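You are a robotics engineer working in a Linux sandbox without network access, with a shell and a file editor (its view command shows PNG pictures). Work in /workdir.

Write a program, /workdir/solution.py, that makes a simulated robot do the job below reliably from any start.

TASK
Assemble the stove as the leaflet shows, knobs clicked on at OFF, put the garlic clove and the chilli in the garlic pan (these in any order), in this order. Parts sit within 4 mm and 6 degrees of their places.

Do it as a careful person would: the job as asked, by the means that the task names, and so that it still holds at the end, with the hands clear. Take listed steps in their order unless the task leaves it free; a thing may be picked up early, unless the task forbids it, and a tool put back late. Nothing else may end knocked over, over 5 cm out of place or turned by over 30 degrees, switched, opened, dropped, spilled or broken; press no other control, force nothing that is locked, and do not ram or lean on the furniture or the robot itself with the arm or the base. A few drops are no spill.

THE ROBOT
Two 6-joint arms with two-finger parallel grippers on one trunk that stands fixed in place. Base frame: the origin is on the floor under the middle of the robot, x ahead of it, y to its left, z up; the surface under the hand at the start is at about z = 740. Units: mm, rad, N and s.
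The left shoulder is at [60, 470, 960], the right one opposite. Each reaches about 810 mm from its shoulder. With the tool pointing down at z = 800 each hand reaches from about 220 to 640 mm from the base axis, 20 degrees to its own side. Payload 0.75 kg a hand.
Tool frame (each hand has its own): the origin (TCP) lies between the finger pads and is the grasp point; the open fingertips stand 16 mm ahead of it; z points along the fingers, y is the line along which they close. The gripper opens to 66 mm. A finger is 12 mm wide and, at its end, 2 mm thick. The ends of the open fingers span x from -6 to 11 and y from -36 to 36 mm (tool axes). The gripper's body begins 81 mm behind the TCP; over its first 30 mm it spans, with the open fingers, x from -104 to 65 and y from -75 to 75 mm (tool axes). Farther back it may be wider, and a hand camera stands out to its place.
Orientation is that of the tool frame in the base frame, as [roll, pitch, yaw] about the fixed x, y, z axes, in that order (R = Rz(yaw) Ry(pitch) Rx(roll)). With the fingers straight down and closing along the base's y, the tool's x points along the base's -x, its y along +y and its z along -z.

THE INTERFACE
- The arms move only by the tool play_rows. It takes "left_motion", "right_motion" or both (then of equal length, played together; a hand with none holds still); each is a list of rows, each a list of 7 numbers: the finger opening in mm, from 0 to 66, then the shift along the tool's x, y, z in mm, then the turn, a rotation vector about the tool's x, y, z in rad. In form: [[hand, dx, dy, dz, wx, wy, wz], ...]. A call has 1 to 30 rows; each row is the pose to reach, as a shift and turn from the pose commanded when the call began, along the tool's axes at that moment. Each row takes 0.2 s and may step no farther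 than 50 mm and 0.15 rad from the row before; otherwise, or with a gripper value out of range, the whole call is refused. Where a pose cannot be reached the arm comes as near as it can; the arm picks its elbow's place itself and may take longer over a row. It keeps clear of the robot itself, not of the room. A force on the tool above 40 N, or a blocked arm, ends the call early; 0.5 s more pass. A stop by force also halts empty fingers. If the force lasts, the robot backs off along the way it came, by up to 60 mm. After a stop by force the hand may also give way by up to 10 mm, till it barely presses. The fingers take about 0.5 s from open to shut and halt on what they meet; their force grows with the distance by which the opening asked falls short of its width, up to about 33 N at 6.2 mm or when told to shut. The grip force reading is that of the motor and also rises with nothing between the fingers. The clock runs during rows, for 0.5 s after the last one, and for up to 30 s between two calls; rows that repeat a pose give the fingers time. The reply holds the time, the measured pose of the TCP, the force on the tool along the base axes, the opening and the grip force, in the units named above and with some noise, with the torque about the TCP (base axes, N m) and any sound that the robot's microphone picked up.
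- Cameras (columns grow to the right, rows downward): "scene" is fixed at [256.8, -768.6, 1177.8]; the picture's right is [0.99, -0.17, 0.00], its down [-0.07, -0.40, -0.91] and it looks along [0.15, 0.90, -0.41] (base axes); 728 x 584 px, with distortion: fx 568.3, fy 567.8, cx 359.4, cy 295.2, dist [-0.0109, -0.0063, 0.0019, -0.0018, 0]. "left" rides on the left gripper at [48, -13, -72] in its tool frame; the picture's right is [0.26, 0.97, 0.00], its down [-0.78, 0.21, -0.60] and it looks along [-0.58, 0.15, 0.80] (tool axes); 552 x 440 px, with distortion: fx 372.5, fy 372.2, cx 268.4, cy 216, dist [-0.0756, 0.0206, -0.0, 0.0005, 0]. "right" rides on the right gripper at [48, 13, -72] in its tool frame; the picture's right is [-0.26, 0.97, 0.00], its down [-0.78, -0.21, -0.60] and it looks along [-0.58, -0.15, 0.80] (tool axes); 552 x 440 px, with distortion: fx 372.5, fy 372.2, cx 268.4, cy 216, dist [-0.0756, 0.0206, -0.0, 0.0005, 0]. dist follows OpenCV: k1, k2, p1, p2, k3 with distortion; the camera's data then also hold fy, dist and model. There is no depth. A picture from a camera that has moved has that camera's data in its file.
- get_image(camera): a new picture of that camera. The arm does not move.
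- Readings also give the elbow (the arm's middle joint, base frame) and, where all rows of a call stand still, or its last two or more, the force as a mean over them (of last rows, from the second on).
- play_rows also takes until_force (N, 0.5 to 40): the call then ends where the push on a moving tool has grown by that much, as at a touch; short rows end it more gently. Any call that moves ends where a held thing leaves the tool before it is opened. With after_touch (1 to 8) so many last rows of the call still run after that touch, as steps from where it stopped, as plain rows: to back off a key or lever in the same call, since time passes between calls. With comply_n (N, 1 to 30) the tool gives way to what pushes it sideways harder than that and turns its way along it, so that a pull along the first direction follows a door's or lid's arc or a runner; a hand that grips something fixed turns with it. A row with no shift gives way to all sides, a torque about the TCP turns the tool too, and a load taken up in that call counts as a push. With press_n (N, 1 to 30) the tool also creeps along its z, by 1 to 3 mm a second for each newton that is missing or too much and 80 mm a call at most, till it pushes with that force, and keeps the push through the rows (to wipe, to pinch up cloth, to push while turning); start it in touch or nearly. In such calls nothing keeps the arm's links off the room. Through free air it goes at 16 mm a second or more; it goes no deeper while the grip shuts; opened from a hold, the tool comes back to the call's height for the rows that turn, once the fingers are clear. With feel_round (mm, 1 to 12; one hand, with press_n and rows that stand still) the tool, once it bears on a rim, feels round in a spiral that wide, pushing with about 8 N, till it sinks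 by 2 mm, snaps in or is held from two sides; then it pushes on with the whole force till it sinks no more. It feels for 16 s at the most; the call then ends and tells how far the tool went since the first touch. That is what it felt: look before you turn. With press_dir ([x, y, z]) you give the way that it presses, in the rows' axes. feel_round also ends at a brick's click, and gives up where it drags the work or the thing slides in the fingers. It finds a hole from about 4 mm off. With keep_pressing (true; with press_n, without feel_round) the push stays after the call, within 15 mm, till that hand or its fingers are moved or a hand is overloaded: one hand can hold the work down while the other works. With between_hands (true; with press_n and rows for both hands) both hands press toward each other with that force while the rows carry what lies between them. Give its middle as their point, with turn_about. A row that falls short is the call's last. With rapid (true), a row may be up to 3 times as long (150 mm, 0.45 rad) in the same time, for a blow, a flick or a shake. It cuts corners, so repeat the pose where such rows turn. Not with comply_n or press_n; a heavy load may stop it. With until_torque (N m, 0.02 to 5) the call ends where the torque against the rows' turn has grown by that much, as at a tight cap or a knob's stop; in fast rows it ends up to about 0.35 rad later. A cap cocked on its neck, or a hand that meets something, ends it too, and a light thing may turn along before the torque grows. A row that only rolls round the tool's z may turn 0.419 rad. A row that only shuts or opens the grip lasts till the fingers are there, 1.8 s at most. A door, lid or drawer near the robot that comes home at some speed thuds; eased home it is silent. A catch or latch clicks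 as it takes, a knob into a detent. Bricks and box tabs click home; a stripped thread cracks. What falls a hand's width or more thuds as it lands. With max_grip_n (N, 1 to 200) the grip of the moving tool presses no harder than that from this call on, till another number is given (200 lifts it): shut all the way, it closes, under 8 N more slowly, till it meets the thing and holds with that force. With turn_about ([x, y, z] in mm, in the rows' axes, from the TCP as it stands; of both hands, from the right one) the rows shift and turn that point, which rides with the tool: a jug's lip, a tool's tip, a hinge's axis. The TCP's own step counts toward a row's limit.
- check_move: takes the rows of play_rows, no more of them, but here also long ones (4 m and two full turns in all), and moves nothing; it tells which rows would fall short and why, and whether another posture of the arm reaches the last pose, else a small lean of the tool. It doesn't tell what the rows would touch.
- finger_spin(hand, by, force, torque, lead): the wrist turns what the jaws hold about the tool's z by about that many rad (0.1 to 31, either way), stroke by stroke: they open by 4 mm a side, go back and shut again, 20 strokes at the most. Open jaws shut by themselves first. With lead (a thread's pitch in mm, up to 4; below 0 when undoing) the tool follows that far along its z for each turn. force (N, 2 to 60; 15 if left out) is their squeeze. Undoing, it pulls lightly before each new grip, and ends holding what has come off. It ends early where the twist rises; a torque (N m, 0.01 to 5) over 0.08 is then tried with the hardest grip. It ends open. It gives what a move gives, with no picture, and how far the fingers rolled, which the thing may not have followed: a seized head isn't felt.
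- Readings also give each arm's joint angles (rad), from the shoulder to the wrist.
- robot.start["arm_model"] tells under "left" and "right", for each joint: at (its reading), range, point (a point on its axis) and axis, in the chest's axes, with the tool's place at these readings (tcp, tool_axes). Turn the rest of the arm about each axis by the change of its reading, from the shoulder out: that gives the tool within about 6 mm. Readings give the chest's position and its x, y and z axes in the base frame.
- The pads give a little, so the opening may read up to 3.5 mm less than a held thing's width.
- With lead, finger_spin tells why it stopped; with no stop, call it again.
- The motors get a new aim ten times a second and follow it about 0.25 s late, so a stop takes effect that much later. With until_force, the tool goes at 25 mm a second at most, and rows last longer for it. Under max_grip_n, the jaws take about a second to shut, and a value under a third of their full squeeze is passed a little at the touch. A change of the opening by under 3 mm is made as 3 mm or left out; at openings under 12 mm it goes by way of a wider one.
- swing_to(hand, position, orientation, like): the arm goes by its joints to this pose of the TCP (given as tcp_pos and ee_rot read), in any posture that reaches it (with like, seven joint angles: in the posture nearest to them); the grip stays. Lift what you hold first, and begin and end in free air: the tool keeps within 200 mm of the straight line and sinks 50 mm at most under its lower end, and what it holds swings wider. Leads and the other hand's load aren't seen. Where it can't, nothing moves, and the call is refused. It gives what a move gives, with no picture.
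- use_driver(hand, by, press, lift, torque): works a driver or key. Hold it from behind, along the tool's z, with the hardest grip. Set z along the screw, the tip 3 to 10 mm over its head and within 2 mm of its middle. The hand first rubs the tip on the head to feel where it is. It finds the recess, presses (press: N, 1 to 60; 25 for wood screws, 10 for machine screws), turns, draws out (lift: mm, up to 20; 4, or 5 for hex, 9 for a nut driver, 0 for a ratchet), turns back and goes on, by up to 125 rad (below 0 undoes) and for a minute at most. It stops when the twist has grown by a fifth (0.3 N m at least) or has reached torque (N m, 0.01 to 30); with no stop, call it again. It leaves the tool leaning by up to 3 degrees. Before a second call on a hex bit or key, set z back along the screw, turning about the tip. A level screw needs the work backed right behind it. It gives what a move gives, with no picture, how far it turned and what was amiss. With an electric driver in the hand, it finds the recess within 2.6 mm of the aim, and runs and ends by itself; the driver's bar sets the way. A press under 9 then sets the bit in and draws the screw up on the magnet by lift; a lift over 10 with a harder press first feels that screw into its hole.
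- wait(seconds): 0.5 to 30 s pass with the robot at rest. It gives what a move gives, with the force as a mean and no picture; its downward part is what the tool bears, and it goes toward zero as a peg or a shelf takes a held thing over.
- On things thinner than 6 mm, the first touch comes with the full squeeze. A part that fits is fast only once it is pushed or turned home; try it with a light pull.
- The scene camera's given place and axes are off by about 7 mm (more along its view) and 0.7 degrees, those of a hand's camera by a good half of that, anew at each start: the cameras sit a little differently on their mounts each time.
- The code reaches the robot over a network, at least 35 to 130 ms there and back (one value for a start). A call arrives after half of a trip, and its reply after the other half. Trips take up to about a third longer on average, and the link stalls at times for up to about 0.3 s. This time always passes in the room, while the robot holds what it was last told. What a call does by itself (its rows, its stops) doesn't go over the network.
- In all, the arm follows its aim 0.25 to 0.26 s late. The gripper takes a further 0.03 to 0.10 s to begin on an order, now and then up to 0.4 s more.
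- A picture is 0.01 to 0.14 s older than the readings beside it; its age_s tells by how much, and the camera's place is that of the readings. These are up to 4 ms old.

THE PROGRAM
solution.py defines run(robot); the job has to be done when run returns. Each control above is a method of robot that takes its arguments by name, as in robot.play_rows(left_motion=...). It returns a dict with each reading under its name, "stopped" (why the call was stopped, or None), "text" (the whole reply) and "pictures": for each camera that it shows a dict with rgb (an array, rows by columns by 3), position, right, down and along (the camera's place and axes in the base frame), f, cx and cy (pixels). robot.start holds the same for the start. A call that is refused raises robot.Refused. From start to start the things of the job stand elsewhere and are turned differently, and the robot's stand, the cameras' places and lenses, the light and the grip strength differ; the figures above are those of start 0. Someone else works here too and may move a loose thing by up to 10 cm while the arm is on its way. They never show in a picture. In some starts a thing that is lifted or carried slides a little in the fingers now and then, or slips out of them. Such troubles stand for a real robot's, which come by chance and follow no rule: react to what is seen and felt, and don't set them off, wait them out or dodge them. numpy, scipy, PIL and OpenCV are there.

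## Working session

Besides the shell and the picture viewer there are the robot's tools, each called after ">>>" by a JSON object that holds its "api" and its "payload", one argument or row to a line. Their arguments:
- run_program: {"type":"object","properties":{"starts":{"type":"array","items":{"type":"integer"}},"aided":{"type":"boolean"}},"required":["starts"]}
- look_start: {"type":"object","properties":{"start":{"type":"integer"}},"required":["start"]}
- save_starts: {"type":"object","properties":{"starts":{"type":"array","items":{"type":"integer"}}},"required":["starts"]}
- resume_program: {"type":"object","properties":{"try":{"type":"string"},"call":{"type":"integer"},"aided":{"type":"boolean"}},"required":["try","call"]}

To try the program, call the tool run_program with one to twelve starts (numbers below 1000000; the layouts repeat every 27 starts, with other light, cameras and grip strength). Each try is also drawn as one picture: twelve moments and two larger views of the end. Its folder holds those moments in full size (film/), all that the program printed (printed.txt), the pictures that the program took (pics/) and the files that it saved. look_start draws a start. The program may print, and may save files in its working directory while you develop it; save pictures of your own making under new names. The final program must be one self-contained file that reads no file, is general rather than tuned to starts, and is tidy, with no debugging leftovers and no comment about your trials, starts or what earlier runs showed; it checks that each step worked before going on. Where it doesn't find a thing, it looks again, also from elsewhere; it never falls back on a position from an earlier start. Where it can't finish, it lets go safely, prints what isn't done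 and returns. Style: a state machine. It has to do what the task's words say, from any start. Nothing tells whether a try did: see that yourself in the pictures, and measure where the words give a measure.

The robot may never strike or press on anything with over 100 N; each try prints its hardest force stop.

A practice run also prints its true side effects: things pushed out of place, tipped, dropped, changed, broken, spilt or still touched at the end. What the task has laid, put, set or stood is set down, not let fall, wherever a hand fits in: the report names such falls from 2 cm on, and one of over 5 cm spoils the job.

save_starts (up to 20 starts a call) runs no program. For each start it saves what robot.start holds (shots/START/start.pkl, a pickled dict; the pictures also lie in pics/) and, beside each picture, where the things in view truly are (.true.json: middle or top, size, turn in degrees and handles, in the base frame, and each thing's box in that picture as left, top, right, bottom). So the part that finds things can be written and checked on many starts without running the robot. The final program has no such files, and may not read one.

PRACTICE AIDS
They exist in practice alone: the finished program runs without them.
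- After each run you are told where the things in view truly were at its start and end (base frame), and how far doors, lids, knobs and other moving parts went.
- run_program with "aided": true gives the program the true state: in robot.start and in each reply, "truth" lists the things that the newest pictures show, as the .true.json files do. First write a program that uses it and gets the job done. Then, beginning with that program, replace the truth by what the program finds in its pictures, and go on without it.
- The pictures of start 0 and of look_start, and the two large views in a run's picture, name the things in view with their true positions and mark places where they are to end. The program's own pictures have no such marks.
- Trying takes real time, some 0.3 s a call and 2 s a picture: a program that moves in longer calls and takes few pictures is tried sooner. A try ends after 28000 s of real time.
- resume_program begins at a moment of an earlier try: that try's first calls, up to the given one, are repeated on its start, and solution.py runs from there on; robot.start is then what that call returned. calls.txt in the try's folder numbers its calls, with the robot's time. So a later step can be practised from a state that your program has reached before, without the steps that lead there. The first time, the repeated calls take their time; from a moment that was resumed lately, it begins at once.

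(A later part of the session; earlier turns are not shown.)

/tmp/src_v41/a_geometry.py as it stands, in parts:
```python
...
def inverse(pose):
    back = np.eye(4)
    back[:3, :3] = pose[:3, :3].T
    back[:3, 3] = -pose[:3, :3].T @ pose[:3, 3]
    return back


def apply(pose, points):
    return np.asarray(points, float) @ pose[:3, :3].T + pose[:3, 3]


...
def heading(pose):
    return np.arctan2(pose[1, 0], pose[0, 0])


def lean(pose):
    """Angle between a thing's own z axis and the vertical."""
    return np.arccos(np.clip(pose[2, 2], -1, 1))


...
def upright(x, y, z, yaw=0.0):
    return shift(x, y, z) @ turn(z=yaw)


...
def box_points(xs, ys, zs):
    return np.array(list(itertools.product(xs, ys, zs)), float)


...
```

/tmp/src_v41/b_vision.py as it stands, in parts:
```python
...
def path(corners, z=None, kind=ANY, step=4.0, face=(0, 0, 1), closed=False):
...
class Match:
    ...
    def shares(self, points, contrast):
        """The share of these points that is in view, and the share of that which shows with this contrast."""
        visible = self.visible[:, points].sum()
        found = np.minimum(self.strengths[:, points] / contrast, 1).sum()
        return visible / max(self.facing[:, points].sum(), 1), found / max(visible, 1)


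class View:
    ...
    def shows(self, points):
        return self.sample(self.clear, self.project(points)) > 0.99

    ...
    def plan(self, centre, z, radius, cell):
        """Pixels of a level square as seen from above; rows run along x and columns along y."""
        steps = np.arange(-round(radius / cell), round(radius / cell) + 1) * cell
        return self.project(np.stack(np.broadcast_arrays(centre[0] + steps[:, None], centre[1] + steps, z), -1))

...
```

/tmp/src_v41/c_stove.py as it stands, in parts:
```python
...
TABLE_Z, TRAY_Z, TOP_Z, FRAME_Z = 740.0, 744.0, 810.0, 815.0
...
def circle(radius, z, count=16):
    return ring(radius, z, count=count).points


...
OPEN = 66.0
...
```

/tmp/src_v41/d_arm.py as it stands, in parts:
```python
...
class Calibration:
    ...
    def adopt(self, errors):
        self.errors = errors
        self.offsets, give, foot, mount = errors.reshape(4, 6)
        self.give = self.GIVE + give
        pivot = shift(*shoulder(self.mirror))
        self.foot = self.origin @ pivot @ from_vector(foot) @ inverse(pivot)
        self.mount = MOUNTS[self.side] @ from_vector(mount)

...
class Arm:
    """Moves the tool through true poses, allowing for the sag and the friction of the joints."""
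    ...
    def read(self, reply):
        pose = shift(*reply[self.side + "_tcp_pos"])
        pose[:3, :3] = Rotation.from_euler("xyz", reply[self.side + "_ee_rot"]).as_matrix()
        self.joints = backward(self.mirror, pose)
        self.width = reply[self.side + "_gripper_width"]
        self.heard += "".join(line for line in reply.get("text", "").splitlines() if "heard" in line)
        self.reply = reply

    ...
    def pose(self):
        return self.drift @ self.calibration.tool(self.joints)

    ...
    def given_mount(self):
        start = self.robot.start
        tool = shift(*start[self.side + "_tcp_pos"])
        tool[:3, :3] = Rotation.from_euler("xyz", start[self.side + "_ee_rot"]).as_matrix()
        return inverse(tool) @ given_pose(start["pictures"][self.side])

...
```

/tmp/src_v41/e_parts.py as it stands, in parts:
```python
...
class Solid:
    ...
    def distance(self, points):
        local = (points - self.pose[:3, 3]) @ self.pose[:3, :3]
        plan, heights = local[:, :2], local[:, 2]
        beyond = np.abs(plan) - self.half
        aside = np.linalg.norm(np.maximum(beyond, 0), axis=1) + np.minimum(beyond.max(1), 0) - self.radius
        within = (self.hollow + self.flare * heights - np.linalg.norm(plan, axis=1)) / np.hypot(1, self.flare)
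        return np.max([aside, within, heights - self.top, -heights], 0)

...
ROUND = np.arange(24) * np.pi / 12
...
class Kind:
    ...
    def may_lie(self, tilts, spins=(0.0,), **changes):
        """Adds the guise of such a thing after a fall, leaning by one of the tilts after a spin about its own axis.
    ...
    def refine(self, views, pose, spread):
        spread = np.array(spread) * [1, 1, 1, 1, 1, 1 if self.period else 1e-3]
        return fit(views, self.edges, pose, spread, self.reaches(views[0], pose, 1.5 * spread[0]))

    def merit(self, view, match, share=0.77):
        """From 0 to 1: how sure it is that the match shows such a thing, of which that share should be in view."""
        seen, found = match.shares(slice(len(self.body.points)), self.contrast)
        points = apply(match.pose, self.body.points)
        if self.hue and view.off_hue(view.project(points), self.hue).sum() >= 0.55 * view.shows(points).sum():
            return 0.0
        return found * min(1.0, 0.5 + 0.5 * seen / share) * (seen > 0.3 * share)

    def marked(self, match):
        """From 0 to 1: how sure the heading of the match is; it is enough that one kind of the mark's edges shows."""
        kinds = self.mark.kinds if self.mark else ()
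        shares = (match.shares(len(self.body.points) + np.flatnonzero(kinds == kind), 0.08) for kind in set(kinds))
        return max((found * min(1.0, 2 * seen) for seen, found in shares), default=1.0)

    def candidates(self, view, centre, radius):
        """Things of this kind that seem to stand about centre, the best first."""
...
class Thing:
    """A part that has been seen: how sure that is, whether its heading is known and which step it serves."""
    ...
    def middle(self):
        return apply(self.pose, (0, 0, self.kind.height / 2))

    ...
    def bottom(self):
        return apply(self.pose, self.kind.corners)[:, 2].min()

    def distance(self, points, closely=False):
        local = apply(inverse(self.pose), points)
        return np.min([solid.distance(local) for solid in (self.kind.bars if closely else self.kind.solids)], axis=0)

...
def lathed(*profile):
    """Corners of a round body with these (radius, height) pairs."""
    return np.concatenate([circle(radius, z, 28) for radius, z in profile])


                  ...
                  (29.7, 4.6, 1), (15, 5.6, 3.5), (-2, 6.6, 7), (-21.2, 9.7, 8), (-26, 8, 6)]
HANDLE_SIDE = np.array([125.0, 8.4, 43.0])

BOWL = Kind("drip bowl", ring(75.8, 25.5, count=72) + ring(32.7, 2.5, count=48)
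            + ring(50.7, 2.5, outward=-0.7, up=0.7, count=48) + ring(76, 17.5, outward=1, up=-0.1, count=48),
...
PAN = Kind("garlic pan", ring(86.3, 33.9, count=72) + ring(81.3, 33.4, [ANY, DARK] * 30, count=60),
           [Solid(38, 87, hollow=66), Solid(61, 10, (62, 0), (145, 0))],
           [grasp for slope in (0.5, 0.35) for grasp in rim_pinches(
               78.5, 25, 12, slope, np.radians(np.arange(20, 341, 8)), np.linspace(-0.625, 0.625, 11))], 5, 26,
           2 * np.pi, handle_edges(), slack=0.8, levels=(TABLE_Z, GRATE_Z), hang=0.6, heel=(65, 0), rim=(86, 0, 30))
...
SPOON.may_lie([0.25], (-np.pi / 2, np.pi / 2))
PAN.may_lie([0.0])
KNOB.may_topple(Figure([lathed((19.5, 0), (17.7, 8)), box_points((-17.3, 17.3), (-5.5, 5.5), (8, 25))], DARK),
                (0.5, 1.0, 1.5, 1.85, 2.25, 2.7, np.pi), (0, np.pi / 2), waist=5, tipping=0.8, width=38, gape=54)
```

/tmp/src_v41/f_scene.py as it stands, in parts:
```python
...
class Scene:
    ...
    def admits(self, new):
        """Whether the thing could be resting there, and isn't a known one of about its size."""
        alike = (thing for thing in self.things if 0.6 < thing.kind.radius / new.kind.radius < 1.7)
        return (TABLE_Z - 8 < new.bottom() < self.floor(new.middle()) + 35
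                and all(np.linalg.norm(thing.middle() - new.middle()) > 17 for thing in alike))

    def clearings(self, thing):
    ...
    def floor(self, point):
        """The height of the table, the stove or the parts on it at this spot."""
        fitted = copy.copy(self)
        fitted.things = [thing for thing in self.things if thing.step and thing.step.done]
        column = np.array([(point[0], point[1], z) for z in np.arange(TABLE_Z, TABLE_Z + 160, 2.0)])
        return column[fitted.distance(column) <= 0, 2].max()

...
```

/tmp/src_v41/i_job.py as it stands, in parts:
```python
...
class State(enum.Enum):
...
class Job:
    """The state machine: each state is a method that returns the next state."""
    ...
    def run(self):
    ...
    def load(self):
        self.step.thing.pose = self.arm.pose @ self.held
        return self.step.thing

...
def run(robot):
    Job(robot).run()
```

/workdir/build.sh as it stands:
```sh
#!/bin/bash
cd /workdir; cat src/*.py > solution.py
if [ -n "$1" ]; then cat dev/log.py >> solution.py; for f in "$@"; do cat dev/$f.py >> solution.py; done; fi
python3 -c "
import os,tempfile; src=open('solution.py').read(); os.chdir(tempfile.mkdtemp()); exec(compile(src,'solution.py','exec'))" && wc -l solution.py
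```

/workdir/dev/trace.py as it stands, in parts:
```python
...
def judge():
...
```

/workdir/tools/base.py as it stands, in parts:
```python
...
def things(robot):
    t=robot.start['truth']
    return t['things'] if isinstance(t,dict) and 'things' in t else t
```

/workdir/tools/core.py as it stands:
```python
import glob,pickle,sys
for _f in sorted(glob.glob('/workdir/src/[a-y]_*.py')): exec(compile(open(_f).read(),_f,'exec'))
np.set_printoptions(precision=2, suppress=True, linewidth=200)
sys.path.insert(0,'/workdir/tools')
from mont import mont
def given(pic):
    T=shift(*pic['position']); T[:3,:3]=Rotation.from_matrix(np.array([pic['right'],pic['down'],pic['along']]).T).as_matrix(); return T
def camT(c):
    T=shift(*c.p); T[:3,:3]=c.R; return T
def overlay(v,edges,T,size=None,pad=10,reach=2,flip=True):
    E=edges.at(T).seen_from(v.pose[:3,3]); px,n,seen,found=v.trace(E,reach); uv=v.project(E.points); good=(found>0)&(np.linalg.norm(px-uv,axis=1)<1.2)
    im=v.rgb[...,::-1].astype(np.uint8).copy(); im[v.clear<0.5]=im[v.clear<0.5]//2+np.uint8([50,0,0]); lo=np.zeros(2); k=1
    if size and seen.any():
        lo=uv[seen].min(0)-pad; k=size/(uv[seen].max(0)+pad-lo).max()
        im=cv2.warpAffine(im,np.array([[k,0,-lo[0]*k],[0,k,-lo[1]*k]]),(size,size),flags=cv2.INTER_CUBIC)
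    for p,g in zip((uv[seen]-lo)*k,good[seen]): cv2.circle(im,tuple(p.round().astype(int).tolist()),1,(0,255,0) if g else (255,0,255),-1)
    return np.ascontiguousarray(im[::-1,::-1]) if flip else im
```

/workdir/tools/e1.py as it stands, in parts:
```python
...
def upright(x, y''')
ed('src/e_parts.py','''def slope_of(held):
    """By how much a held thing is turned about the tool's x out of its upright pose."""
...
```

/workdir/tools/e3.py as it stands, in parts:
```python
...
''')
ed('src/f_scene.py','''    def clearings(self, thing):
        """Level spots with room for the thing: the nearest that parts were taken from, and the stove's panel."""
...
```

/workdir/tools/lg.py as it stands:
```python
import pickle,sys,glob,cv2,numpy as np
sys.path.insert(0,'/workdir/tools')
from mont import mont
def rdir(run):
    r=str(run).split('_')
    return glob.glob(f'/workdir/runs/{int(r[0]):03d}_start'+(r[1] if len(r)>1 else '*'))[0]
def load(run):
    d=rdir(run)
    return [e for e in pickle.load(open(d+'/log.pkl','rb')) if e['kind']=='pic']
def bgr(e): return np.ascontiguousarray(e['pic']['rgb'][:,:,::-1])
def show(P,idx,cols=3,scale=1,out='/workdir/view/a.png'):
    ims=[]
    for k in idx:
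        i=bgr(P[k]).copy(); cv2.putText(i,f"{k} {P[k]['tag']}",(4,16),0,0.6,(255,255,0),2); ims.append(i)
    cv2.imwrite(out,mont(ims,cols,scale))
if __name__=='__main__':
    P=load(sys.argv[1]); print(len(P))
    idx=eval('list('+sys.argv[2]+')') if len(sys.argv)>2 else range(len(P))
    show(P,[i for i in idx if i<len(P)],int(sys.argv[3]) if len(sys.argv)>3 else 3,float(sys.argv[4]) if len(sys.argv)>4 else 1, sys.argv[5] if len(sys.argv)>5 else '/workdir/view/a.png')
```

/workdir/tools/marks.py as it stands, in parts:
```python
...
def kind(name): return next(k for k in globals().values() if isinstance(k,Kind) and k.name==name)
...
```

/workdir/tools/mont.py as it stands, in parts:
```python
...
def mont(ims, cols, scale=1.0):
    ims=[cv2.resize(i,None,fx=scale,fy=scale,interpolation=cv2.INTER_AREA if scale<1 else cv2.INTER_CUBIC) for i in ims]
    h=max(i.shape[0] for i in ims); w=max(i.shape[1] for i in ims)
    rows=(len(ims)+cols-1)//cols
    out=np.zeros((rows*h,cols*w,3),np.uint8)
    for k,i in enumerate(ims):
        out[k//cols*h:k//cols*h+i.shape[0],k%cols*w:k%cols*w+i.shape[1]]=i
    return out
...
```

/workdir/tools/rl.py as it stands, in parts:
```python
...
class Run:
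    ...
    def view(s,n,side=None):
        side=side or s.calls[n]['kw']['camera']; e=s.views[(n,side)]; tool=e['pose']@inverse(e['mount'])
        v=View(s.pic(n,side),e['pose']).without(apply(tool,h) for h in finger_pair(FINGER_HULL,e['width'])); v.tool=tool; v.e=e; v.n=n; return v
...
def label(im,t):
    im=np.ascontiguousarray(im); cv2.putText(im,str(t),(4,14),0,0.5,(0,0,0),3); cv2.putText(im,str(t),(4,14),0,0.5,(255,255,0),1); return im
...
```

```bash
cd /workdir/tools; cat > /tmp/leanpan.py <<'E'
import sys,time
sys.path.insert(0,'/workdir/tools')
from rl import *
r=Run('52_6')
ns=[n for n,s in sorted(r.views) if n>614 and s=='left']
V={n:r.view(n) for n in ns}
c=np.array([185,5,760.])
good=[n for n in ns if V[n].shows(c+circle(60,0,12)).mean()>0.6]
print(good)
hull=np.r_[lathed((65,0),(86,33)),[(205,0,54)]]
PAN.may_lie((0.35,0.7),(-0.35,np.pi+0.35),corners=hull)
g=PAN.guises[-1]; print(len(g.stances))
ims=[]
for n in good[:12]:
    t=time.time(); T=g.candidates(V[n],(160,0,TABLE_Z),130); 
    T=[x for x in T][:3]
    print(n,'%.1fs'%(time.time()-t),[(round(x.merit,2),bool(x.headed),x.pose[:3,3].round().tolist(),round(np.degrees(lean(x.pose))),round(np.degrees(heading(x.pose))),round(x.bottom())) for x in T])
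    if T: ims.append(label(overlay(V[n],PAN.edges,T[0].pose,flip=False),n))
cv2.imwrite('/tmp/s.png',mont(ims,4,0.9))
E
python3 /tmp/leanpan.py
```

```text
[621, 623, 625, 627, 631, 639, 643, 647, 656, 658, 684, 686, 688, 692, 701, 706, 712]
636
621 9.1s [(np.float64(0.43), False, [69.0, 119.0, 782.0], 38, -73, 742), (np.float64(0.43), False, [60.0, -111.0, 764.0], 3, 63, 760), (np.float64(0.4), False, [61.0, 53.0, 760.0], 13, -81, 746)]
623 13.2s [(np.float64(0.83), True, [180.0, 6.0, 780.0], 41, -76, 738), (np.float64(0.52), False, [56.0, -106.0, 779.0], 39, -171, 738), (np.float64(0.45), False, [53.0, -113.0, 763.0], 3, 63, 760)]
625 8.8s [(np.float64(0.45), False, [42.0, -116.0, 766.0], 5, 63, 760), (np.float64(0.43), False, [52.0, -121.0, 782.0], 1, 63, 781), (np.float64(0.19), True, [137.0, 53.0, 762.0], 15, -85, 745)]
627 11.2s [(np.float64(0.47), True, [191.0, 13.0, 763.0], 20, -85, 741), (np.float64(0.5), False, [61.0, -102.0, 763.0], 17, -173, 744), (np.float64(0.47), False, [54.0, 70.0, 781.0], 39, -56, 740)]
631 7.6s [(np.float64(0.6), False, [48.0, -111.0, 780.0], 35, -165, 742), (np.float64(0.53), False, [53.0, -110.0, 766.0], 18, -81, 747), (np.float64(0.32), True, [155.0, 82.0, 762.0], 18, -88, 742)]
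639 9.0s [(np.float64(0.44), True, [157.0, 12.0, 764.0], 22, -95, 740), (np.float64(0.32), True, [196.0, -129.0, 764.0], 19, 87, 743), (np.float64(0.29), True, [60.0, -90.0, 759.0], 2, -135, 757)]
643 11.7s [(np.float64(0.39), True, [192.0, 31.0, 762.0], 22, -79, 738), (np.float64(0.57), False, [55.0, -124.0, 765.0], 18, -63, 745), (np.float64(0.36), True, [110.0, 128.0, 783.0], 32, -86, 749)]
647 5.7s [(np.float64(0.81), True, [181.0, 7.0, 779.0], 40, -76, 737), (np.float64(0.45), False, [61.0, -117.0, 786.0], 42, -79, 742), (np.float64(0.4), False, [44.0, 36.0, 762.0], 20, -18, 740)]
656 11.2s [(np.float64(0.56), True, [180.0, 14.0, 782.0], 40, -79, 740), (np.float64(0.45), False, [32.0, 124.0, 766.0], 8, -26, 757), (np.float64(0.41), False, [63.0, -100.0, 760.0], 3, 63, 757)]
658 9.2s [(np.float64(0.45), False, [47.0, 111.0, 762.0], 19, -61, 741), (np.float64(0.45), False, [51.0, 90.0, 782.0], 40, 112, 741), (np.float64(0.44), False, [178.0, 16.0, 782.0], 41, -78, 740)]
684 6.5s [(np.float64(0.35), True, [138.0, 138.0, 782.0], 44, -76, 737), (np.float64(0.47), False, [52.0, 76.0, 782.0], 40, -14, 740), (np.float64(0.37), False, [53.0, -112.0, 765.0], 23, -82, 739)]
686 9.2s [(np.float64(0.79), True, [180.0, 7.0, 781.0], 40, -82, 738), (np.float64(0.29), True, [142.0, 70.0, 761.0], 16, -86, 743), (np.float64(0.46), False, [61.0, -107.0, 760.0], 5, 65, 754)]
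```

View /tmp/s.png

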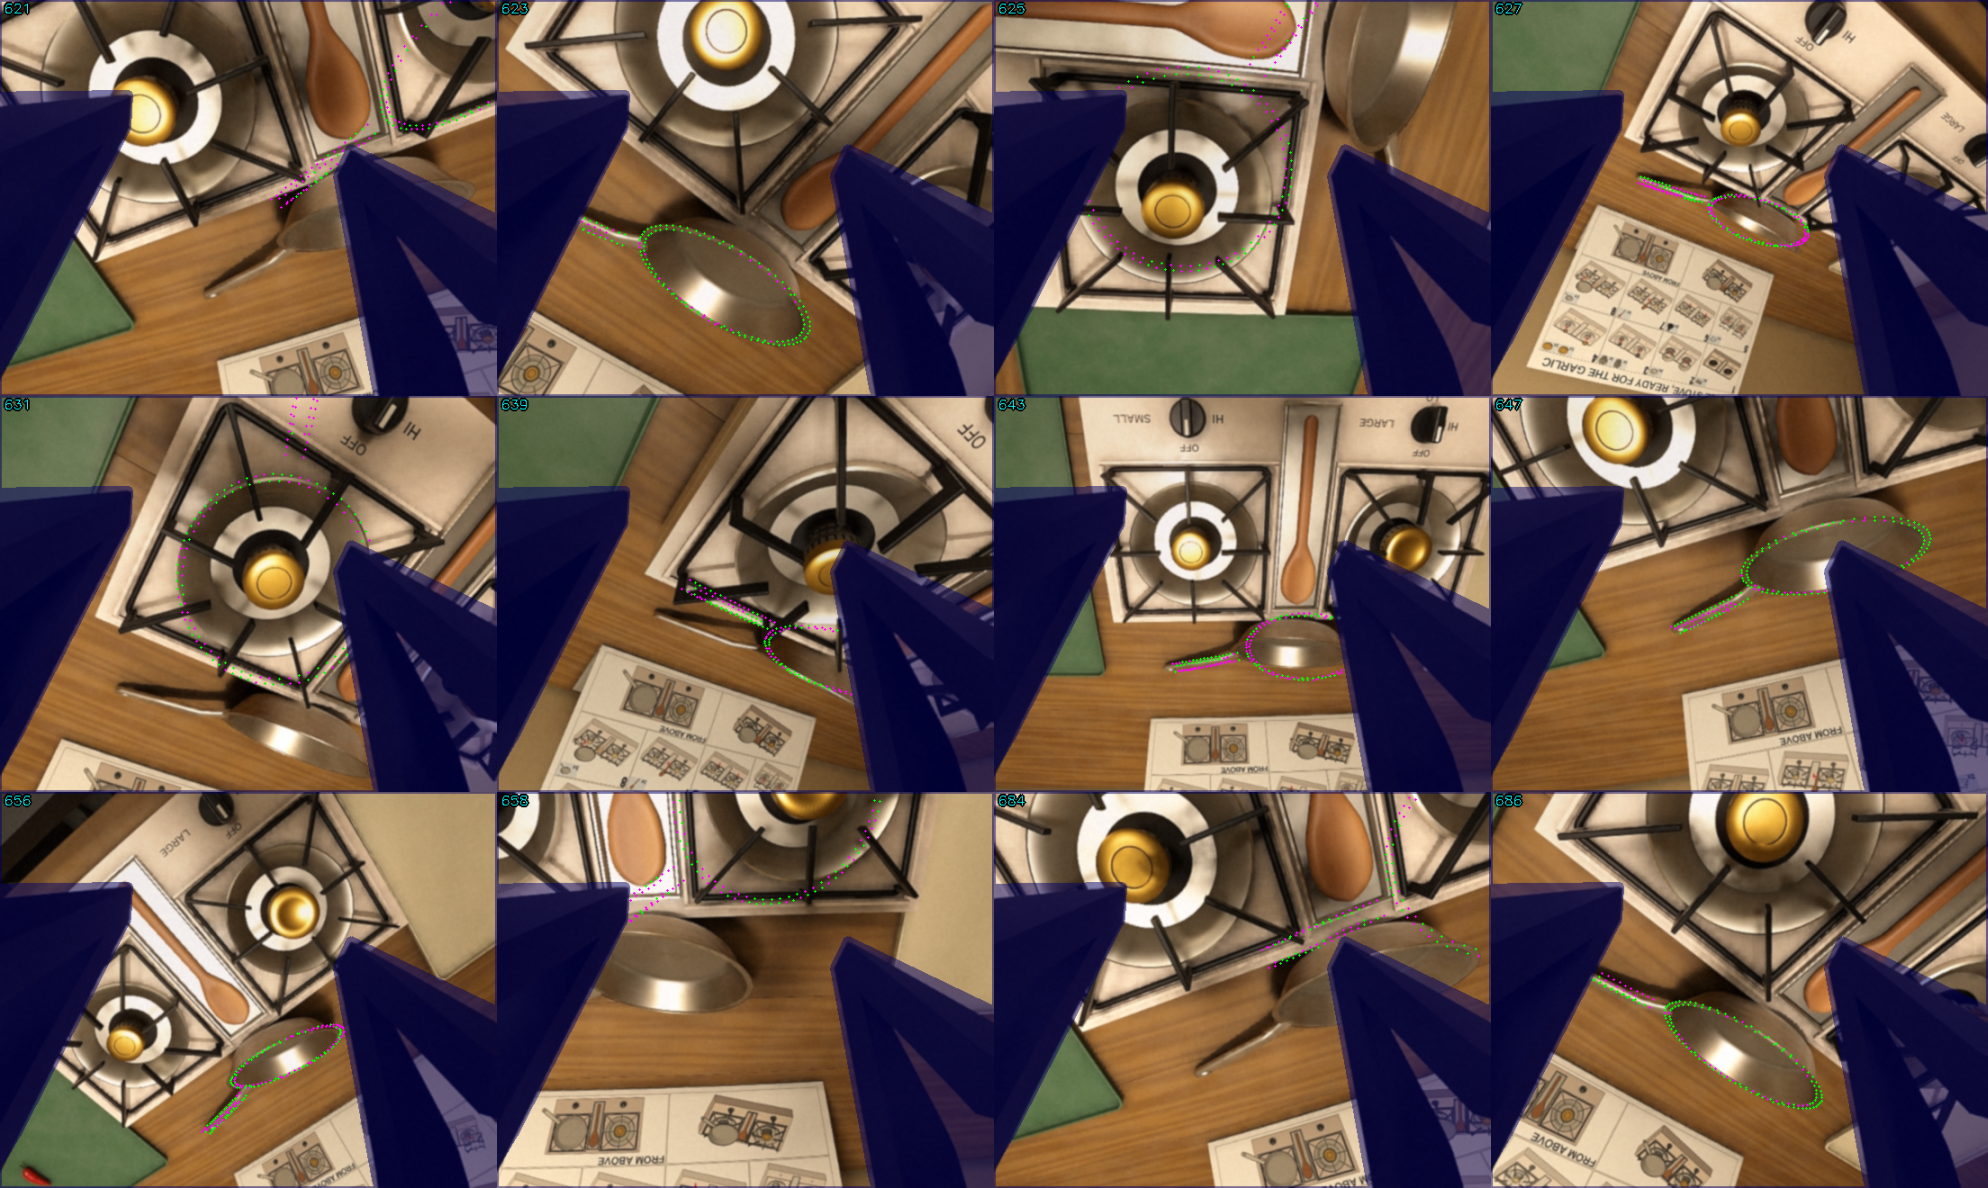

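```bash
cd /workdir; python3 - <<'E'
import re
p='src/e_parts.py'; s=open(p).read()
s=s.replace("""PAN.may_lie([0.0])
""","""PAN.may_lie([0.0])
PAN.may_lie([0.3], ROUND[::6], corners=PAN_HULL)
PAN.may_lie((0.55, 0.8), (-0.35, np.pi + 0.35), corners=PAN_HULL)
""")
s=s.replace("""HANDLE_SIDE = np.array([125.0, 8.4, 43.0])
""","""HANDLE_SIDE = np.array([125.0, 8.4, 43.0])
PAN_HULL = np.r_[lathed((65, 0), (87, 34)), box_points([207], (-9, 9), (50, 61))]
""")
open(p,'w').write(s)
p='src/f_scene.py'; s=open(p).read()
s=s.replace("""        return (TABLE_Z - 8 < new.bottom() < self.floor(new.middle()) + 35
""","""        return (TABLE_Z - 8 < new.bottom() < self.floor(new.middle()) + 35
                and self.BODY.distance(apply(new.pose, new.kind.corners)).min() > -40
""")
open(p,'w').write(s)
E
cat dev/log.py | head -150; ls /tmp/*.py; grep -n "def box_points" -A4 src/a_geometry.py; grep -n "_Z" src/c_stove.py | head
```

```text
# ================= development harness
import pickle, time, traceback
np.set_printoptions(precision=1, suppress=True, linewidth=200)
LOG = []; OUT = open("out.txt", "w")
def note(*a): print(*a, file=OUT, flush=True)
class Proxy:
    def __init__(s, robot): s.r = robot; s.start = robot.start; s.Refused = robot.Refused; s.n = 0; s.truth = robot.start.get("truth"); s.clock = 0
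    def __getattr__(s, name):
        def call(**kw):
            s.n += 1
            o = getattr(s.r, name)(**kw); s.truth = o.get("truth") or s.truth; s.clock = o.get("clock", s.clock)
            LOG.append(dict(t="call", n=s.n, name=name, kw=kw, o={k: v for k, v in o.items() if k != "pictures"}))
            for p in o.get("pictures", {}).values(): p["n"] = s.n
            if o.get("stopped") or "press_n" in kw or "sound" in o.get("text", "") or "out of reach" in o.get("text", ""):
                note("  #%d" % s.n, name, "STOP" if o.get("stopped") else "", [l[:230] for l in o["text"].split("\n") if "out of" in l or not l.startswith(("left", "right", "chest", "clock", "truth", "stops so"))])
            return o
        return call
_view = Arm.view
def _logged_view(self, picture, joints):
    v = _view(self, picture, joints); v.n = picture.get("n", 0)
    LOG.append(dict(t="view", n=v.n, side=self.side, pose=v.pose, mount=self.calibration.mount, width=self.width, joints=joints, foot=self.calibration.foot))
    return v
Arm.view = _logged_view
def dev(main, robot):
    global ROBOT
    ROBOT = Proxy(robot); t0 = time.process_time()
    try: main(ROBOT)
    except Exception: note(traceback.format_exc()); print("CRASH", traceback.format_exc()[-300:])
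    finally: note("cpu", round(time.process_time() - t0)); pickle.dump(LOG, open("log.pkl", "wb"))
/tmp/e1.py
/tmp/end40.py
/tmp/lastpics.py
/tmp/leanpan.py
/tmp/mk960.py
/tmp/p960.py
/tmp/refit.py
/tmp/sheet.py
/tmp/slid.py
/tmp/slid2.py
/tmp/solution_v39.py
/tmp/solution_v40.py
/tmp/solution_v41.py
84:def box_points(xs, ys, zs):
85-    return np.array(list(itertools.product(xs, ys, zs)), float)
86-
87-
88-def wrap(angle, period=2 * np.pi):
5:TABLE_Z, TRAY_Z, TOP_Z, FRAME_Z = 740.0, 744.0, 810.0, 815.0
6:HEAD_Z, BOWL_Z, CAP_Z, GRATE_Z = 784.6, 792.2, 821.8, 844.0
9:PANEL = (-102.0, -195.0, TOP_Z)
15:    middle = joined(path(line, TOP_Z + 0.3, step=2.0) for line in lines).at(shift(-0.15, y + 0.1))
46:OUTLINE = joined(path([CORNERS[k], CORNERS[(k + 1) % 4]], TOP_Z, LIGHT, 6.0, face)
48:WELL = path(circle(68.2, TOP_Z), kind=DARK, step=6.5, closed=True)
52:PADS_X, TIPS_Z = 1.8, 14.0
```

```bash
cd /workdir; cat dev/trace.py; cat /tmp/mk960.py; ls dev
```

```text
def P(T, ref=None):
    p = T[:3, 3] - (ref[:3, 3] if ref is not None else 0); t = np.degrees(T[:2, 2])
    return "(%.1f %.1f %.1f|%.1f %.1f %.0f)" % (*p, *t, np.degrees(wrap(heading(T) - (heading(ref) if ref is not None else 0))))
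STOVE_T = []
def true_of(thing):
    out = []
    for t in ROBOT.truth or []:
        if t["name"] == "table stove body" and not STOVE_T: STOVE_T.append(upright(*t["centre"][:2], 0, np.radians(t["yaw"] + 90)))
    for t in ROBOT.truth or []:
        if STOVE_T and t["name"] == ("pan" if thing.kind.name == PAN.name else thing.kind.name):
            p = apply(inverse(STOVE_T[0]), t.get("centre", t.get("top"))); out.append((np.linalg.norm(p - thing.middle()), "T(%.0f %.0f %.0f|%s %.0f)" % (*p, t.get("tilt", ""), t["yaw"] - np.degrees(heading(STOVE_T[0])))))
    return min(out)[1] if out else ""
def wrapm(name, after):
    f = getattr(Job, name)
    def g(self, *a, **k):
        n = ROBOT.n + 1
        try: r = f(self, *a, **k)
        except (Stopped, ROBOT.Refused) as e: note("#%d" % ROBOT.n, name, "EXC", repr(e)[:200]); raise
        except Exception: note(traceback.format_exc()); raise
        after(self, n, r, *a); return r
    setattr(Job, name, g)
def snap(self, tag, thing=None):
    LOG.append(dict(t="mark", n=ROBOT.n, tag=tag, kind=thing.kind.name if thing else None, guise=thing and [g is thing.kind for g in thing.kind.guises].index(True), pose=thing.pose.copy() if thing else None, held=self.held))
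SNAPS = {}
def _plan(self, n, r):
    m = self.move
    if r is State.APPROACH: note("#%d t=%.0f PLAN %s try %d %s cost %.1f tilt %.0f from %s to %s" % (ROBOT.n, ROBOT.clock, self.step.name, self.step.tries, m.arm.side, m.cost, np.degrees(lean(self.step.thing.pose @ m.grasp @ DOWN)), P(self.step.thing.pose), P(m.goal)), "TWIST %.1f" % m.twist if m.twist else "")
    else: note("#%d PLAN ->" % ROBOT.n, r, self.step and self.step.name)
wrapm("plan", _plan)
wrapm("survey", lambda s, n, r: note("SURVEY", [k.name for k in s.missing()], "; ".join("%s %.2f%s %s" % (t.kind.name, t.merit, "" if t.headed else "?", P(t.pose)) for t in s.scene.things)))
wrapm("calibrate", lambda s, n, r: [note("CAL", a.side, a.calibration.errors[:6] * 1e3, a.calibration.errors[18:21], P(inverse(a.calibration.foot))) for a in s.arms])
wrapm("calibrate", lambda s, n, r: LOG.append(dict(t="cal", **{a.side: (a.calibration.origin, a.calibration.errors) for a in s.arms})))
def _look(s, n, v, *a):
    [e for e in LOG if e["t"] == "view"][-1].update(pose=v.pose); s._d = "d%s" % (s.arm.pose[:3, 3] - s.arm.calibration.tool(s.arm.joints)[:3, 3]); true_of(Thing(BOWL, np.eye(4)))
wrapm("look", _look)
_near = Kind.near
def near(self, view, frame, pose, spread, *a):
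    r = _near(self, view, frame, pose, spread, *a); LOG.append(dict(t="near", n=view.n, kind=self.name, guise=[g is self for g in self.guises].index(True), frame=frame, pose=pose, spread=spread, out=r.pose, merit=r.merit)); SNAPS["m"] = r.merit; return r
Kind.near = near
def _track(s, n, r, view, thing, *a):
    note("   #%d track" % ROBOT.n, s._d, "%.2f%s %s was %s" % (r.merit, "" if r.headed else "?", P(r.pose), P(thing.pose, r.pose)) if r else "NONE %.2f " % SNAPS["m"] + P(thing.pose), true_of(thing)); snap(s, "track", r or thing)
wrapm("track", _track)
wrapm("sight_load", lambda s, n, r: (note("   #%d load" % ROBOT.n, s._d, "%.2f" % SNAPS["m"], "" if SNAPS["m"] > SURE else "UNSEEN", "slid", P(s.move.grasp @ s.held), "at", P(s.load().pose), true_of(s.step.thing), "w", s.arm.width), snap(s, "load", s.step.thing)))
wrapm("grasp", lambda s, n, r: note("   #%d grasp" % ROBOT.n, r.name, "w", s.arm.width, s.arm.reply[s.arm.side + "_grasp_force"], P(s.move.grasp @ s.held) if s.held is not None else "MISSED"))
wrapm("bring", lambda s, n, r, h, *a: note("     #%d bring %.0f:" % (ROBOT.n, h), P(s.arm.pose @ s.resting(), s.move.goal), s.arm.reply[s.arm.side + "_contact_force"]))
wrapm("push", lambda s, n, r, h, *a: note("     #%d push %.0f:" % (ROBOT.n, h), P(s.arm.pose @ s.resting(), s.move.goal), s.arm.reply[s.arm.side + "_contact_force"]))
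wrapm("check", lambda s, n, r: note("   CHECK", "done" if s.step.done else "FAILED " + r.name, "%.2f" % s.step.misfit(s.step.thing)))
for _n in ("seek", "recover", "review", "centre", "try_again"): wrapm(_n, lambda s, n, r, _n=_n: note("#%d" % n, _n.upper(), r.name, s.step and s.step.thing and P(s.step.thing.pose)))
def D(t): return "g%d %.2f%s mid(%.0f %.0f %.0f) lean %.0f" % ([g is t.kind for g in t.kind.guises].index(True), t.merit, "" if t.headed else "?", *t.middle(), np.degrees(lean(t.pose)))
wrapm("examine", lambda s, n, r, g: (note("  #%d EXAMINE" % n, D(g), "->", r and D(r), true_of(r or g)), snap(s, "examine", r or g)))
for _n in ("travel",): wrapm(_n, lambda *a: None)
_follow = Arm.follow
def follow(self, poses, free=True, **k):
    r = _follow(self, poses, free, **k); miss = self.pose[:3, 3] - poses[-1][:3, 3]
    force = self.calibration.foot[:3, :3] @ self.reply[self.side + "_contact_force"]
    LOG.append(dict(t="follow", n=ROBOT.n, free=free, ok=r, miss=miss, force=force))
    if not r: note("  #%d blocked" % ROBOT.n, miss, force)
    return r
Arm.follow = follow
def main(robot):
    job = Job(robot); tweak(job); job.run()
def tweak(job): pass
def run(robot): dev(main, robot)
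wrapm("relocate", lambda s, n, r: note("#%d RELOCATE" % n, r, P(inverse(s.arms[0].calibration.origin))))
wrapm("look", lambda s, n, r, *a: None)
GOALS = {"drip bowl": [(35, 130, 805), (35, -130, 805)], "large burner head": [(35, 130, 807)], "small burner head": [(35, -130, 807)], "large burner cap": [(35, 130, 827)], "small burner cap": [(35, -130, 827)],
         "pan support": [(35, 130, 827, 0, 90), (35, -130, 827, 0, 90)], "stove knob": [(-104, 130, 823, 0, 360), (-104, -130, 823, 0, 360)], "stirring spoon": [(0, 0, 816, 0, 360)], "pan": [(35, -130, 848, -35, 360)],
         "garlic clove": [(35, -130, 856)], "chilli": [(35, -130, 856)]}
def judge():
    ROBOT.get_image(camera="scene"); last = {}
    for e in LOG:
        if e["t"] == "call":
            now = {}
            for t in e["o"].get("truth") or []: now.setdefault(t["name"], []).append(t)
            for name, ts in now.items():
                c = lambda t: np.array(t.get("centre", t.get("top")))
                old = sorted(last.get(name, []), key=lambda o: -min(np.linalg.norm(c(o) - c(t)) for t in ts))
                last[name] = (ts + old)[:max(len(ts), len(GOALS.get(name, [0])))]
    if not last: return
    b = last["table stove body"][0]; S = upright(*b["centre"][:2], 0, np.radians(b["yaw"] + 90)); bad = []; worst = 0
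    for name, goals in GOALS.items():
        for g in goals:
            d, t = min(((apply(inverse(S), t.get("centre", t.get("top"))) - g[:3], t) for t in last.get(name, [])), key=lambda a: np.linalg.norm(a[0]), default=(np.ones(3) * 999, {}))
            yaw = wrap(t.get("yaw", 0) - b["yaw"] - g[3], g[4]) if len(g) > 3 else 0
            food = name in ("garlic clove", "chilli"); off = np.linalg.norm(d) if not food else max(np.hypot(*d[:2]) / 14, abs(d[2]) / 2); worst = max(worst, off * (not food))
            if off > 4 or not food and np.hypot(yaw, t.get("tilt") or 0) > 6: bad.append("%s %s yaw %.0f tilt %s" % (name, d.round(), yaw, t.get("tilt")))
    note("JUDGE", "BAD " + "; ".join(bad) if bad else "OK", "worst %.1f" % worst, "stove", apply(inverse(STOVE_T[0]), b["centre"])[:2], "t=%.0f" % ROBOT.clock)
def main(robot):
    job = Job(robot); tweak(job); job.run(); judge()
import sys; sys.path.insert(0,'/workdir/tools')
from rl import *
log=pickle.load(open('/workdir/runs/044_start960/log.pkl','rb')); cal=[e for e in log if e['t']=='cal'][0]
class F: start=pickle.load(open('/workdir/shots/960/start.pkl','rb'))
out={s:(Arm(F,s).given_mount.tolist(),cal[s][0].tolist(),cal[s][1].tolist()) for s in ('left','right')}
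open('/workdir/dev/wedge.py','w').write(f'''RESUME = {out!r}
STOVE_T.append(upright(460, 276, 0, np.radians(-1)))
Arm.given_mount = property(lambda self: np.array(RESUME[self.side][0]))
def _calibrate(self):
    for arm in self.arms:
        arm.calibration.origin = np.array(RESUME[arm.side][1]); arm.calibration.adopt(np.array(RESUME[arm.side][2]))
    self.scene.to_base = inverse(self.arms[0].calibration.foot)
    for step in self.steps[:7]:
        step.thing = Thing(step.kind, step.places[0].pose.copy()); step.thing.step = step; step.done = step.reviewed = True
        self.scene.things.append(step.thing)
    for kind, x, y, z, a in [(GARLIC, 53.5, -503.3, 744, -22), (KNOB, -116.7, -560.2, 744, -39), (KNOB, -117, -495, 744, 26), (SPOON, 130.2, -565.8, 752.4, 0), (CHILLI, 139.4, -501.9, 744.5, 5), (SUPPORT, 148.1, 403.7, 741.5, 88), (PAN, 246.4, 31.5, 740.1, -89)]:
        self.scene.things.append(Thing(kind, upright(x, y, z, np.radians(a))))
    self.steps[7].reviewed = True; self.plan()
    self.source = self.step.thing.pose; self.arm.opening = 0.0
    if START == "SEEK":
        self.arm.opening = OPEN; self.step.thing.pose = upright(100, 0, 880, 0); return State.SEEK
    self.held = inverse(self.move.grasp)
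    return State.RECOVER
Job.calibrate = _calibrate
START = "RECOVER"
def main(robot):
    job = Job(robot); job.steps = job.steps[:8]; job.run()
''')
body.py
bowls.py
calib.py
caps.py
deep.py
droopy.py
dropper.py
lenient.py
log.py
offset.py
part.py
resume.py
stats.py
survey.py
torque.py
trace.py
upto.py
weak.py
wedge.py
```

```bash
cd /workdir; ls shots | tr '\n' ' '; grep "SURVEY" runs/052_start6/out.txt | cut -c1-1200; cat > /tmp/mk6.py <<'E'
import sys; sys.path.insert(0,'/workdir/tools')
from rl import *
r=Run('52_6'); cal=[e for e in r.log if e['t']=='cal'][0]
class F: start=pickle.load(open('/workdir/shots/6/start.pkl','rb'))
out={s:(Arm(F,s).given_mount.tolist(),cal[s][0].tolist(),cal[s][1].tolist()) for s in ('left','right')}
b=r.t0['table stove body'][0]
open('/workdir/dev/leanpan.py','w').write(f'''RESUME = {out!r}
STOVE_T.append(upright({b[0]}, {b[1]}, 0, np.radians({b[3]+90})))
Arm.given_mount = property(lambda self: np.array(RESUME[self.side][0]))
def _calibrate(self):
    for arm in self.arms:
        arm.calibration.origin = np.array(RESUME[arm.side][1]); arm.calibration.adopt(np.array(RESUME[arm.side][2]))
    self.scene.to_base = inverse(self.arms[0].calibration.foot)
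    self.arm = self.arms[0]
    for step in self.steps[:11]:
        step.thing = Thing(step.kind, step.places[0].pose.copy()); step.thing.step = step; step.done = step.reviewed = True; step.clicked = step.places[0].clicks
        self.scene.things.append(step.thing)
    self.scene.things.append(Thing(PAN, upright(277, -4.8, 740, np.radians(-94))))
    self.steps[11].reviewed = True; self.plan()
    self.arm.opening = OPEN; self.step.thing.pose = upright(33.7, -133.2, 904.8, np.radians(-126)); return State.SEEK
Job.calibrate = _calibrate
def main(robot):
    job = Job(robot); job.run(); judge()
''')
E
python3 /tmp/mk6.py; ./build.sh trace leanpan
```

```text
0 1 10 11 12 13 14 15 16 17 18 19 2 20 21 22 23 24 25 26 3 4 5 6 7 8 9 960 SURVEY [] large burner head 1.00 (-106.6 -328.9 743.7|-0.2 -0.1 -0); small burner cap 0.95 (-108.1 -408.9 744.4|-0.1 -0.0 -0); drip bowl 0.94 (17.4 -375.4 742.0|-0.2 -0.1 -0); stove knob 1.00 (-110.6 -549.2 743.9|-0.1 0.1 -41); stove knob 0.99 (-109.7 -484.2 744.2|-0.1 -0.2 25); garlic clove 1.00 (60.7 -496.1 744.0|-0.1 0.0 -22); drip bowl 0.96 (189.3 -378.1 741.9|-0.1 -0.1 -0); large burner cap 0.93 (-7.9 -493.3 743.8|-0.1 -0.0 -0); small burner head 0.89 (227.2 -499.7 743.3|-0.1 -0.0 -0); stirring spoon 0.99 (136.4 -561.2 752.5|-0.2 0.0 -1); chilli 0.98 (147.0 -498.0 744.2|0.0 -0.0 4); pan support 0.86 (-28.7 379.1 742.6|0.1 -0.1 89); pan support 0.85 (173.1 361.1 742.3|-0.0 -0.0 -3); garlic pan 0.92 (277.0 -4.8 739.7|-0.0 0.1 -94)
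2166 solution.py
```

>>> {"api": "resume_program", "payload": {
  "try": "052_start6",
  "call": 617,
  "aided": true
}}

```text
start 6: the program ran to its end; ended at 2447 s after 122 calls; force stops 0; side effects: none; picture: runs/053_start6/film.png
truly, at the start (base frame, mm): table stove body middle [385.0, 251.0, 780.0], turned -89.0 degrees; drip bowl middle [580.0, -125.0, 757.0], turned -90.0 degrees; large burner head middle [283.0, -80.0, 766.0], turned -90.0 degrees; large burner cap middle [385.0, -242.0, 749.0], turned -90.0 degrees; pan support middle [553.0, 615.0, 761.0], turned 88.0 degrees; drip bowl middle [408.0, -125.0, 757.0], turned -90.0 degrees; small burner head middle [620.0, -245.0, 766.0], turned -90.0 degrees; small burner cap middle [283.0, -160.0, 749.0], turned -90.0 degrees; pan support middle [351.0, 630.0, 761.0], turned -90.0 degrees; stirring spoon middle [531.0, -308.0, 757.0], turned -90.0 degrees; garlic pan middle [659.0, 187.0, 770.0], turned -93.0 degrees; stove knob middle [283.0, -235.0, 756.0], turned -65.0 degrees; stove knob middle [283.0, -300.0, 756.0], turned -130.0 degrees; garlic clove middle [456.0, -245.0, 753.0], turned -20.0 degrees; pan top [662.0, 251.0, 744.0], turned -93.0 degrees; chilli middle [541.0, -243.0, 752.0], turned 5.0 degrees
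truly, at the end (base frame, mm): table stove body middle [385.0, 251.0, 780.0], turned -89.0 degrees; drip bowl middle [423.0, 124.0, 805.0], turned -103.0 degrees; large burner head middle [419.0, 382.0, 807.0], turned -30.0 degrees; large burner cap middle [419.0, 381.0, 827.0], turned -15.0 degrees; pan support middle [421.0, 121.0, 827.0], turned 1.0 degrees; drip bowl middle [419.0, 379.0, 805.0], turned -32.0 degrees; small burner head middle [423.0, 121.0, 807.0], turned -30.0 degrees; small burner cap middle [423.0, 121.0, 827.0], turned -45.0 degrees; pan support middle [418.0, 382.0, 827.0], turned -89.0 degrees; stirring spoon middle [387.0, 251.0, 816.0], turned -89.0 degrees; garlic pan middle [602.0, 201.0, 779.0], turned -74.0 degrees; stove knob middle [280.0, 380.0, 823.0], turned -89.0 degrees; stove knob middle [283.0, 120.0, 823.0], turned -89.0 degrees; garlic clove middle [456.0, -245.0, 753.0], turned -20.0 degrees; chilli middle [541.0, -243.0, 752.0], turned 5.0 degrees; dishcloth middle [364.0, -553.0, 753.0], its own corners [[505.0, -519.0, 741.0], [445.0, -665.0, 741.0], [249.0, -548.0, 741.0], [300.0, -392.0, 741.0]], 41% lying open
Not done: pan on the small burner; garlic clove in the pan; chilli in the pan
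```

```bash
cd /workdir; cut -c1-200 runs/053_start6/out.txt | head -60
```

```text
#0 t=0 PLAN pan on the small burner try 1 left cost 1.9 tilt 29 from (277.0 -4.8 740.0|0.0 0.0 -94) to (35.0 -130.0 844.0|0.0 0.0 -125) 
  #16 EXAMINE g3 0.58? mid(174 -135 799) lean 31 -> None T(183 7 782| -75)
  #92 EXAMINE g3 0.55? mid(220 -846 801) lean 32 -> None T(183 7 782| -75)
  #106 EXAMINE g3 0.57? mid(339 -844 809) lean 46 -> None T(183 7 782| -75)
#1 SEEK FINISH (33.7 -133.2 904.8|0.0 0.0 -126)
JUDGE BAD pan [148. 137. -66.] yaw 50 tilt None; garlic clove [  27. -367. -103.] yaw 0 tilt 0; chilli [ 112. -367. -104.] yaw 0 tilt 0 worst 212.2 stove [0. 0.] t=2447
cpu 1035
```

```bash
cd /workdir/tools; ls ../runs/053_start6/pics/*.png | wc -l; nproc; cat > /tmp/leanpan.py <<'E'
import sys,time
sys.path.insert(0,'/workdir/tools')
from rl import *
r=Run('53_6')
ns=[n for n,s in sorted(r.views)]
print(ns)
fs=sorted((x for x in glob.glob(r.dir+'/pics/*.png')),key=lambda x:int(x.split('/')[-1].split('_')[0])); print([f.split('/')[-1] for f in fs][:8], len(fs), len([k for k in r.calls if r.calls[k]['name']=='get_image']))
E
python3 /tmp/leanpan.py
```

```text
51
2
[3, 5, 7, 9, 11, 13, 15, 17, 19, 21, 23, 25, 27, 29, 33, 36, 38, 41, 44, 48, 52, 54, 56, 58, 61, 64, 66, 69, 71, 73, 76, 79, 82, 84, 86, 89, 91, 93, 95, 97, 100, 103, 105, 107, 109, 111, 114, 116, 118, 120]
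['673_left.png', '676_left.png', '678_left.png', '681_left.png', '683_left.png', '685_left.png', '688_left.png', '690_left.png'] 51 51
```

```bash
cd /workdir/tools; cat > /tmp/leanpan.py <<'E'
import sys,time
sys.path.insert(0,'/workdir/tools')
from rl import *
r=Run('53_6')
ns=[n for n,s in sorted(r.views)]
V={n:r.view(n) for n in ns}
r2=Run('52_6'); v=r2.view(623)
T=max((t for g in PAN.guises for t in g.candidates(v,(180,0,TABLE_Z),30)),key=Thing.rank); print(T.merit,T.pose[:3,3]); pickle.dump(T.pose,open('/tmp/panpose.pkl','wb'))
good=[n for n in ns if V[n].shows(apply(T.pose,PAN.body.points)).mean()>0.3]
ims=[]
for n in good:
    m=T.kind.refine([V[n]],T.pose,(3,3,3,.05,.05,.1)); 
    print(n,V[n].pose[:3,3],'merit %.2f marked %.2f'%(T.kind.merit(V[n],m),T.kind.marked(m)),m.shares(slice(132),0.03))
    ims.append(label(overlay(V[n],PAN.edges,m.pose,flip=False),n))
cv2.imwrite('/tmp/s.png',mont(ims,4,0.9))
E
python3 /tmp/leanpan.py
```

```text
0.2697226177841898 [156.2   29.71 760.35]
3 [ -79.95  -79.64 1189.5 ] merit 0.33 marked 0.64 (np.float64(0.7348484848484849), np.float64(0.3348010610469019))
5 [-152.86 -241.28 1139.41] merit 0.46 marked 0.32 (np.float64(0.8257575757575758), np.float64(0.459937174044071))
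7 [  29.96   -6.89 1188.97] merit 0.24 marked 0.62 (np.float64(0.3409090909090909), np.float64(0.330531039778833))
9 [-126.55  -91.98 1190.6 ] merit 0.38 marked 0.73 (np.float64(0.6515151515151515), np.float64(0.4165373760196128))
13 [  37.05  -53.   1086.32] merit 0.25 marked 0.73 (np.float64(0.7651515151515151), np.float64(0.25230323506070446))
17 [  60.38  -36.29 1055.39] merit 0.29 marked 0.74 (np.float64(0.5833333333333334), np.float64(0.32924222830054045))
19 [  36.6  -208.62 1010.51] merit 0.29 marked 0.66 (np.float64(0.7954545454545454), np.float64(0.29145767393093264))
21 [ 177.47   81.4  1050.53] merit 0.11 marked 0.31 (np.float64(0.4696969696969697), np.float64(0.13953280320731543))
25 [ -43.15   33.59 1203.64] merit 0.28 marked 0.00 (np.float64(1.0), np.float64(0.27831458264604364))
29 [  66.12   61.72 1095.81] merit 0.25 marked 0.00 (np.float64(0.8560606060606061), np.float64(0.2512638543383562))
38 [  80.93 -135.62 1011.35] merit 0.23 marked 0.00 (np.float64(0.4015151515151515), np.float64(0.2973082000448269))
52 [  28.61   -8.01 1189.43] merit 0.25 marked 0.61 (np.float64(0.3106060606060606), np.float64(0.35902116156932784))
54 [-122.49 -131.08 1173.65] merit 0.30 marked 0.67 (np.float64(0.6893939393939394), np.float64(0.31225411604830633))
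64 [ 100.77  261.67 1101.73] merit 0.25 marked 0.61 (np.float64(0.6893939393939394), np.float64(0.25989446652568743))
```

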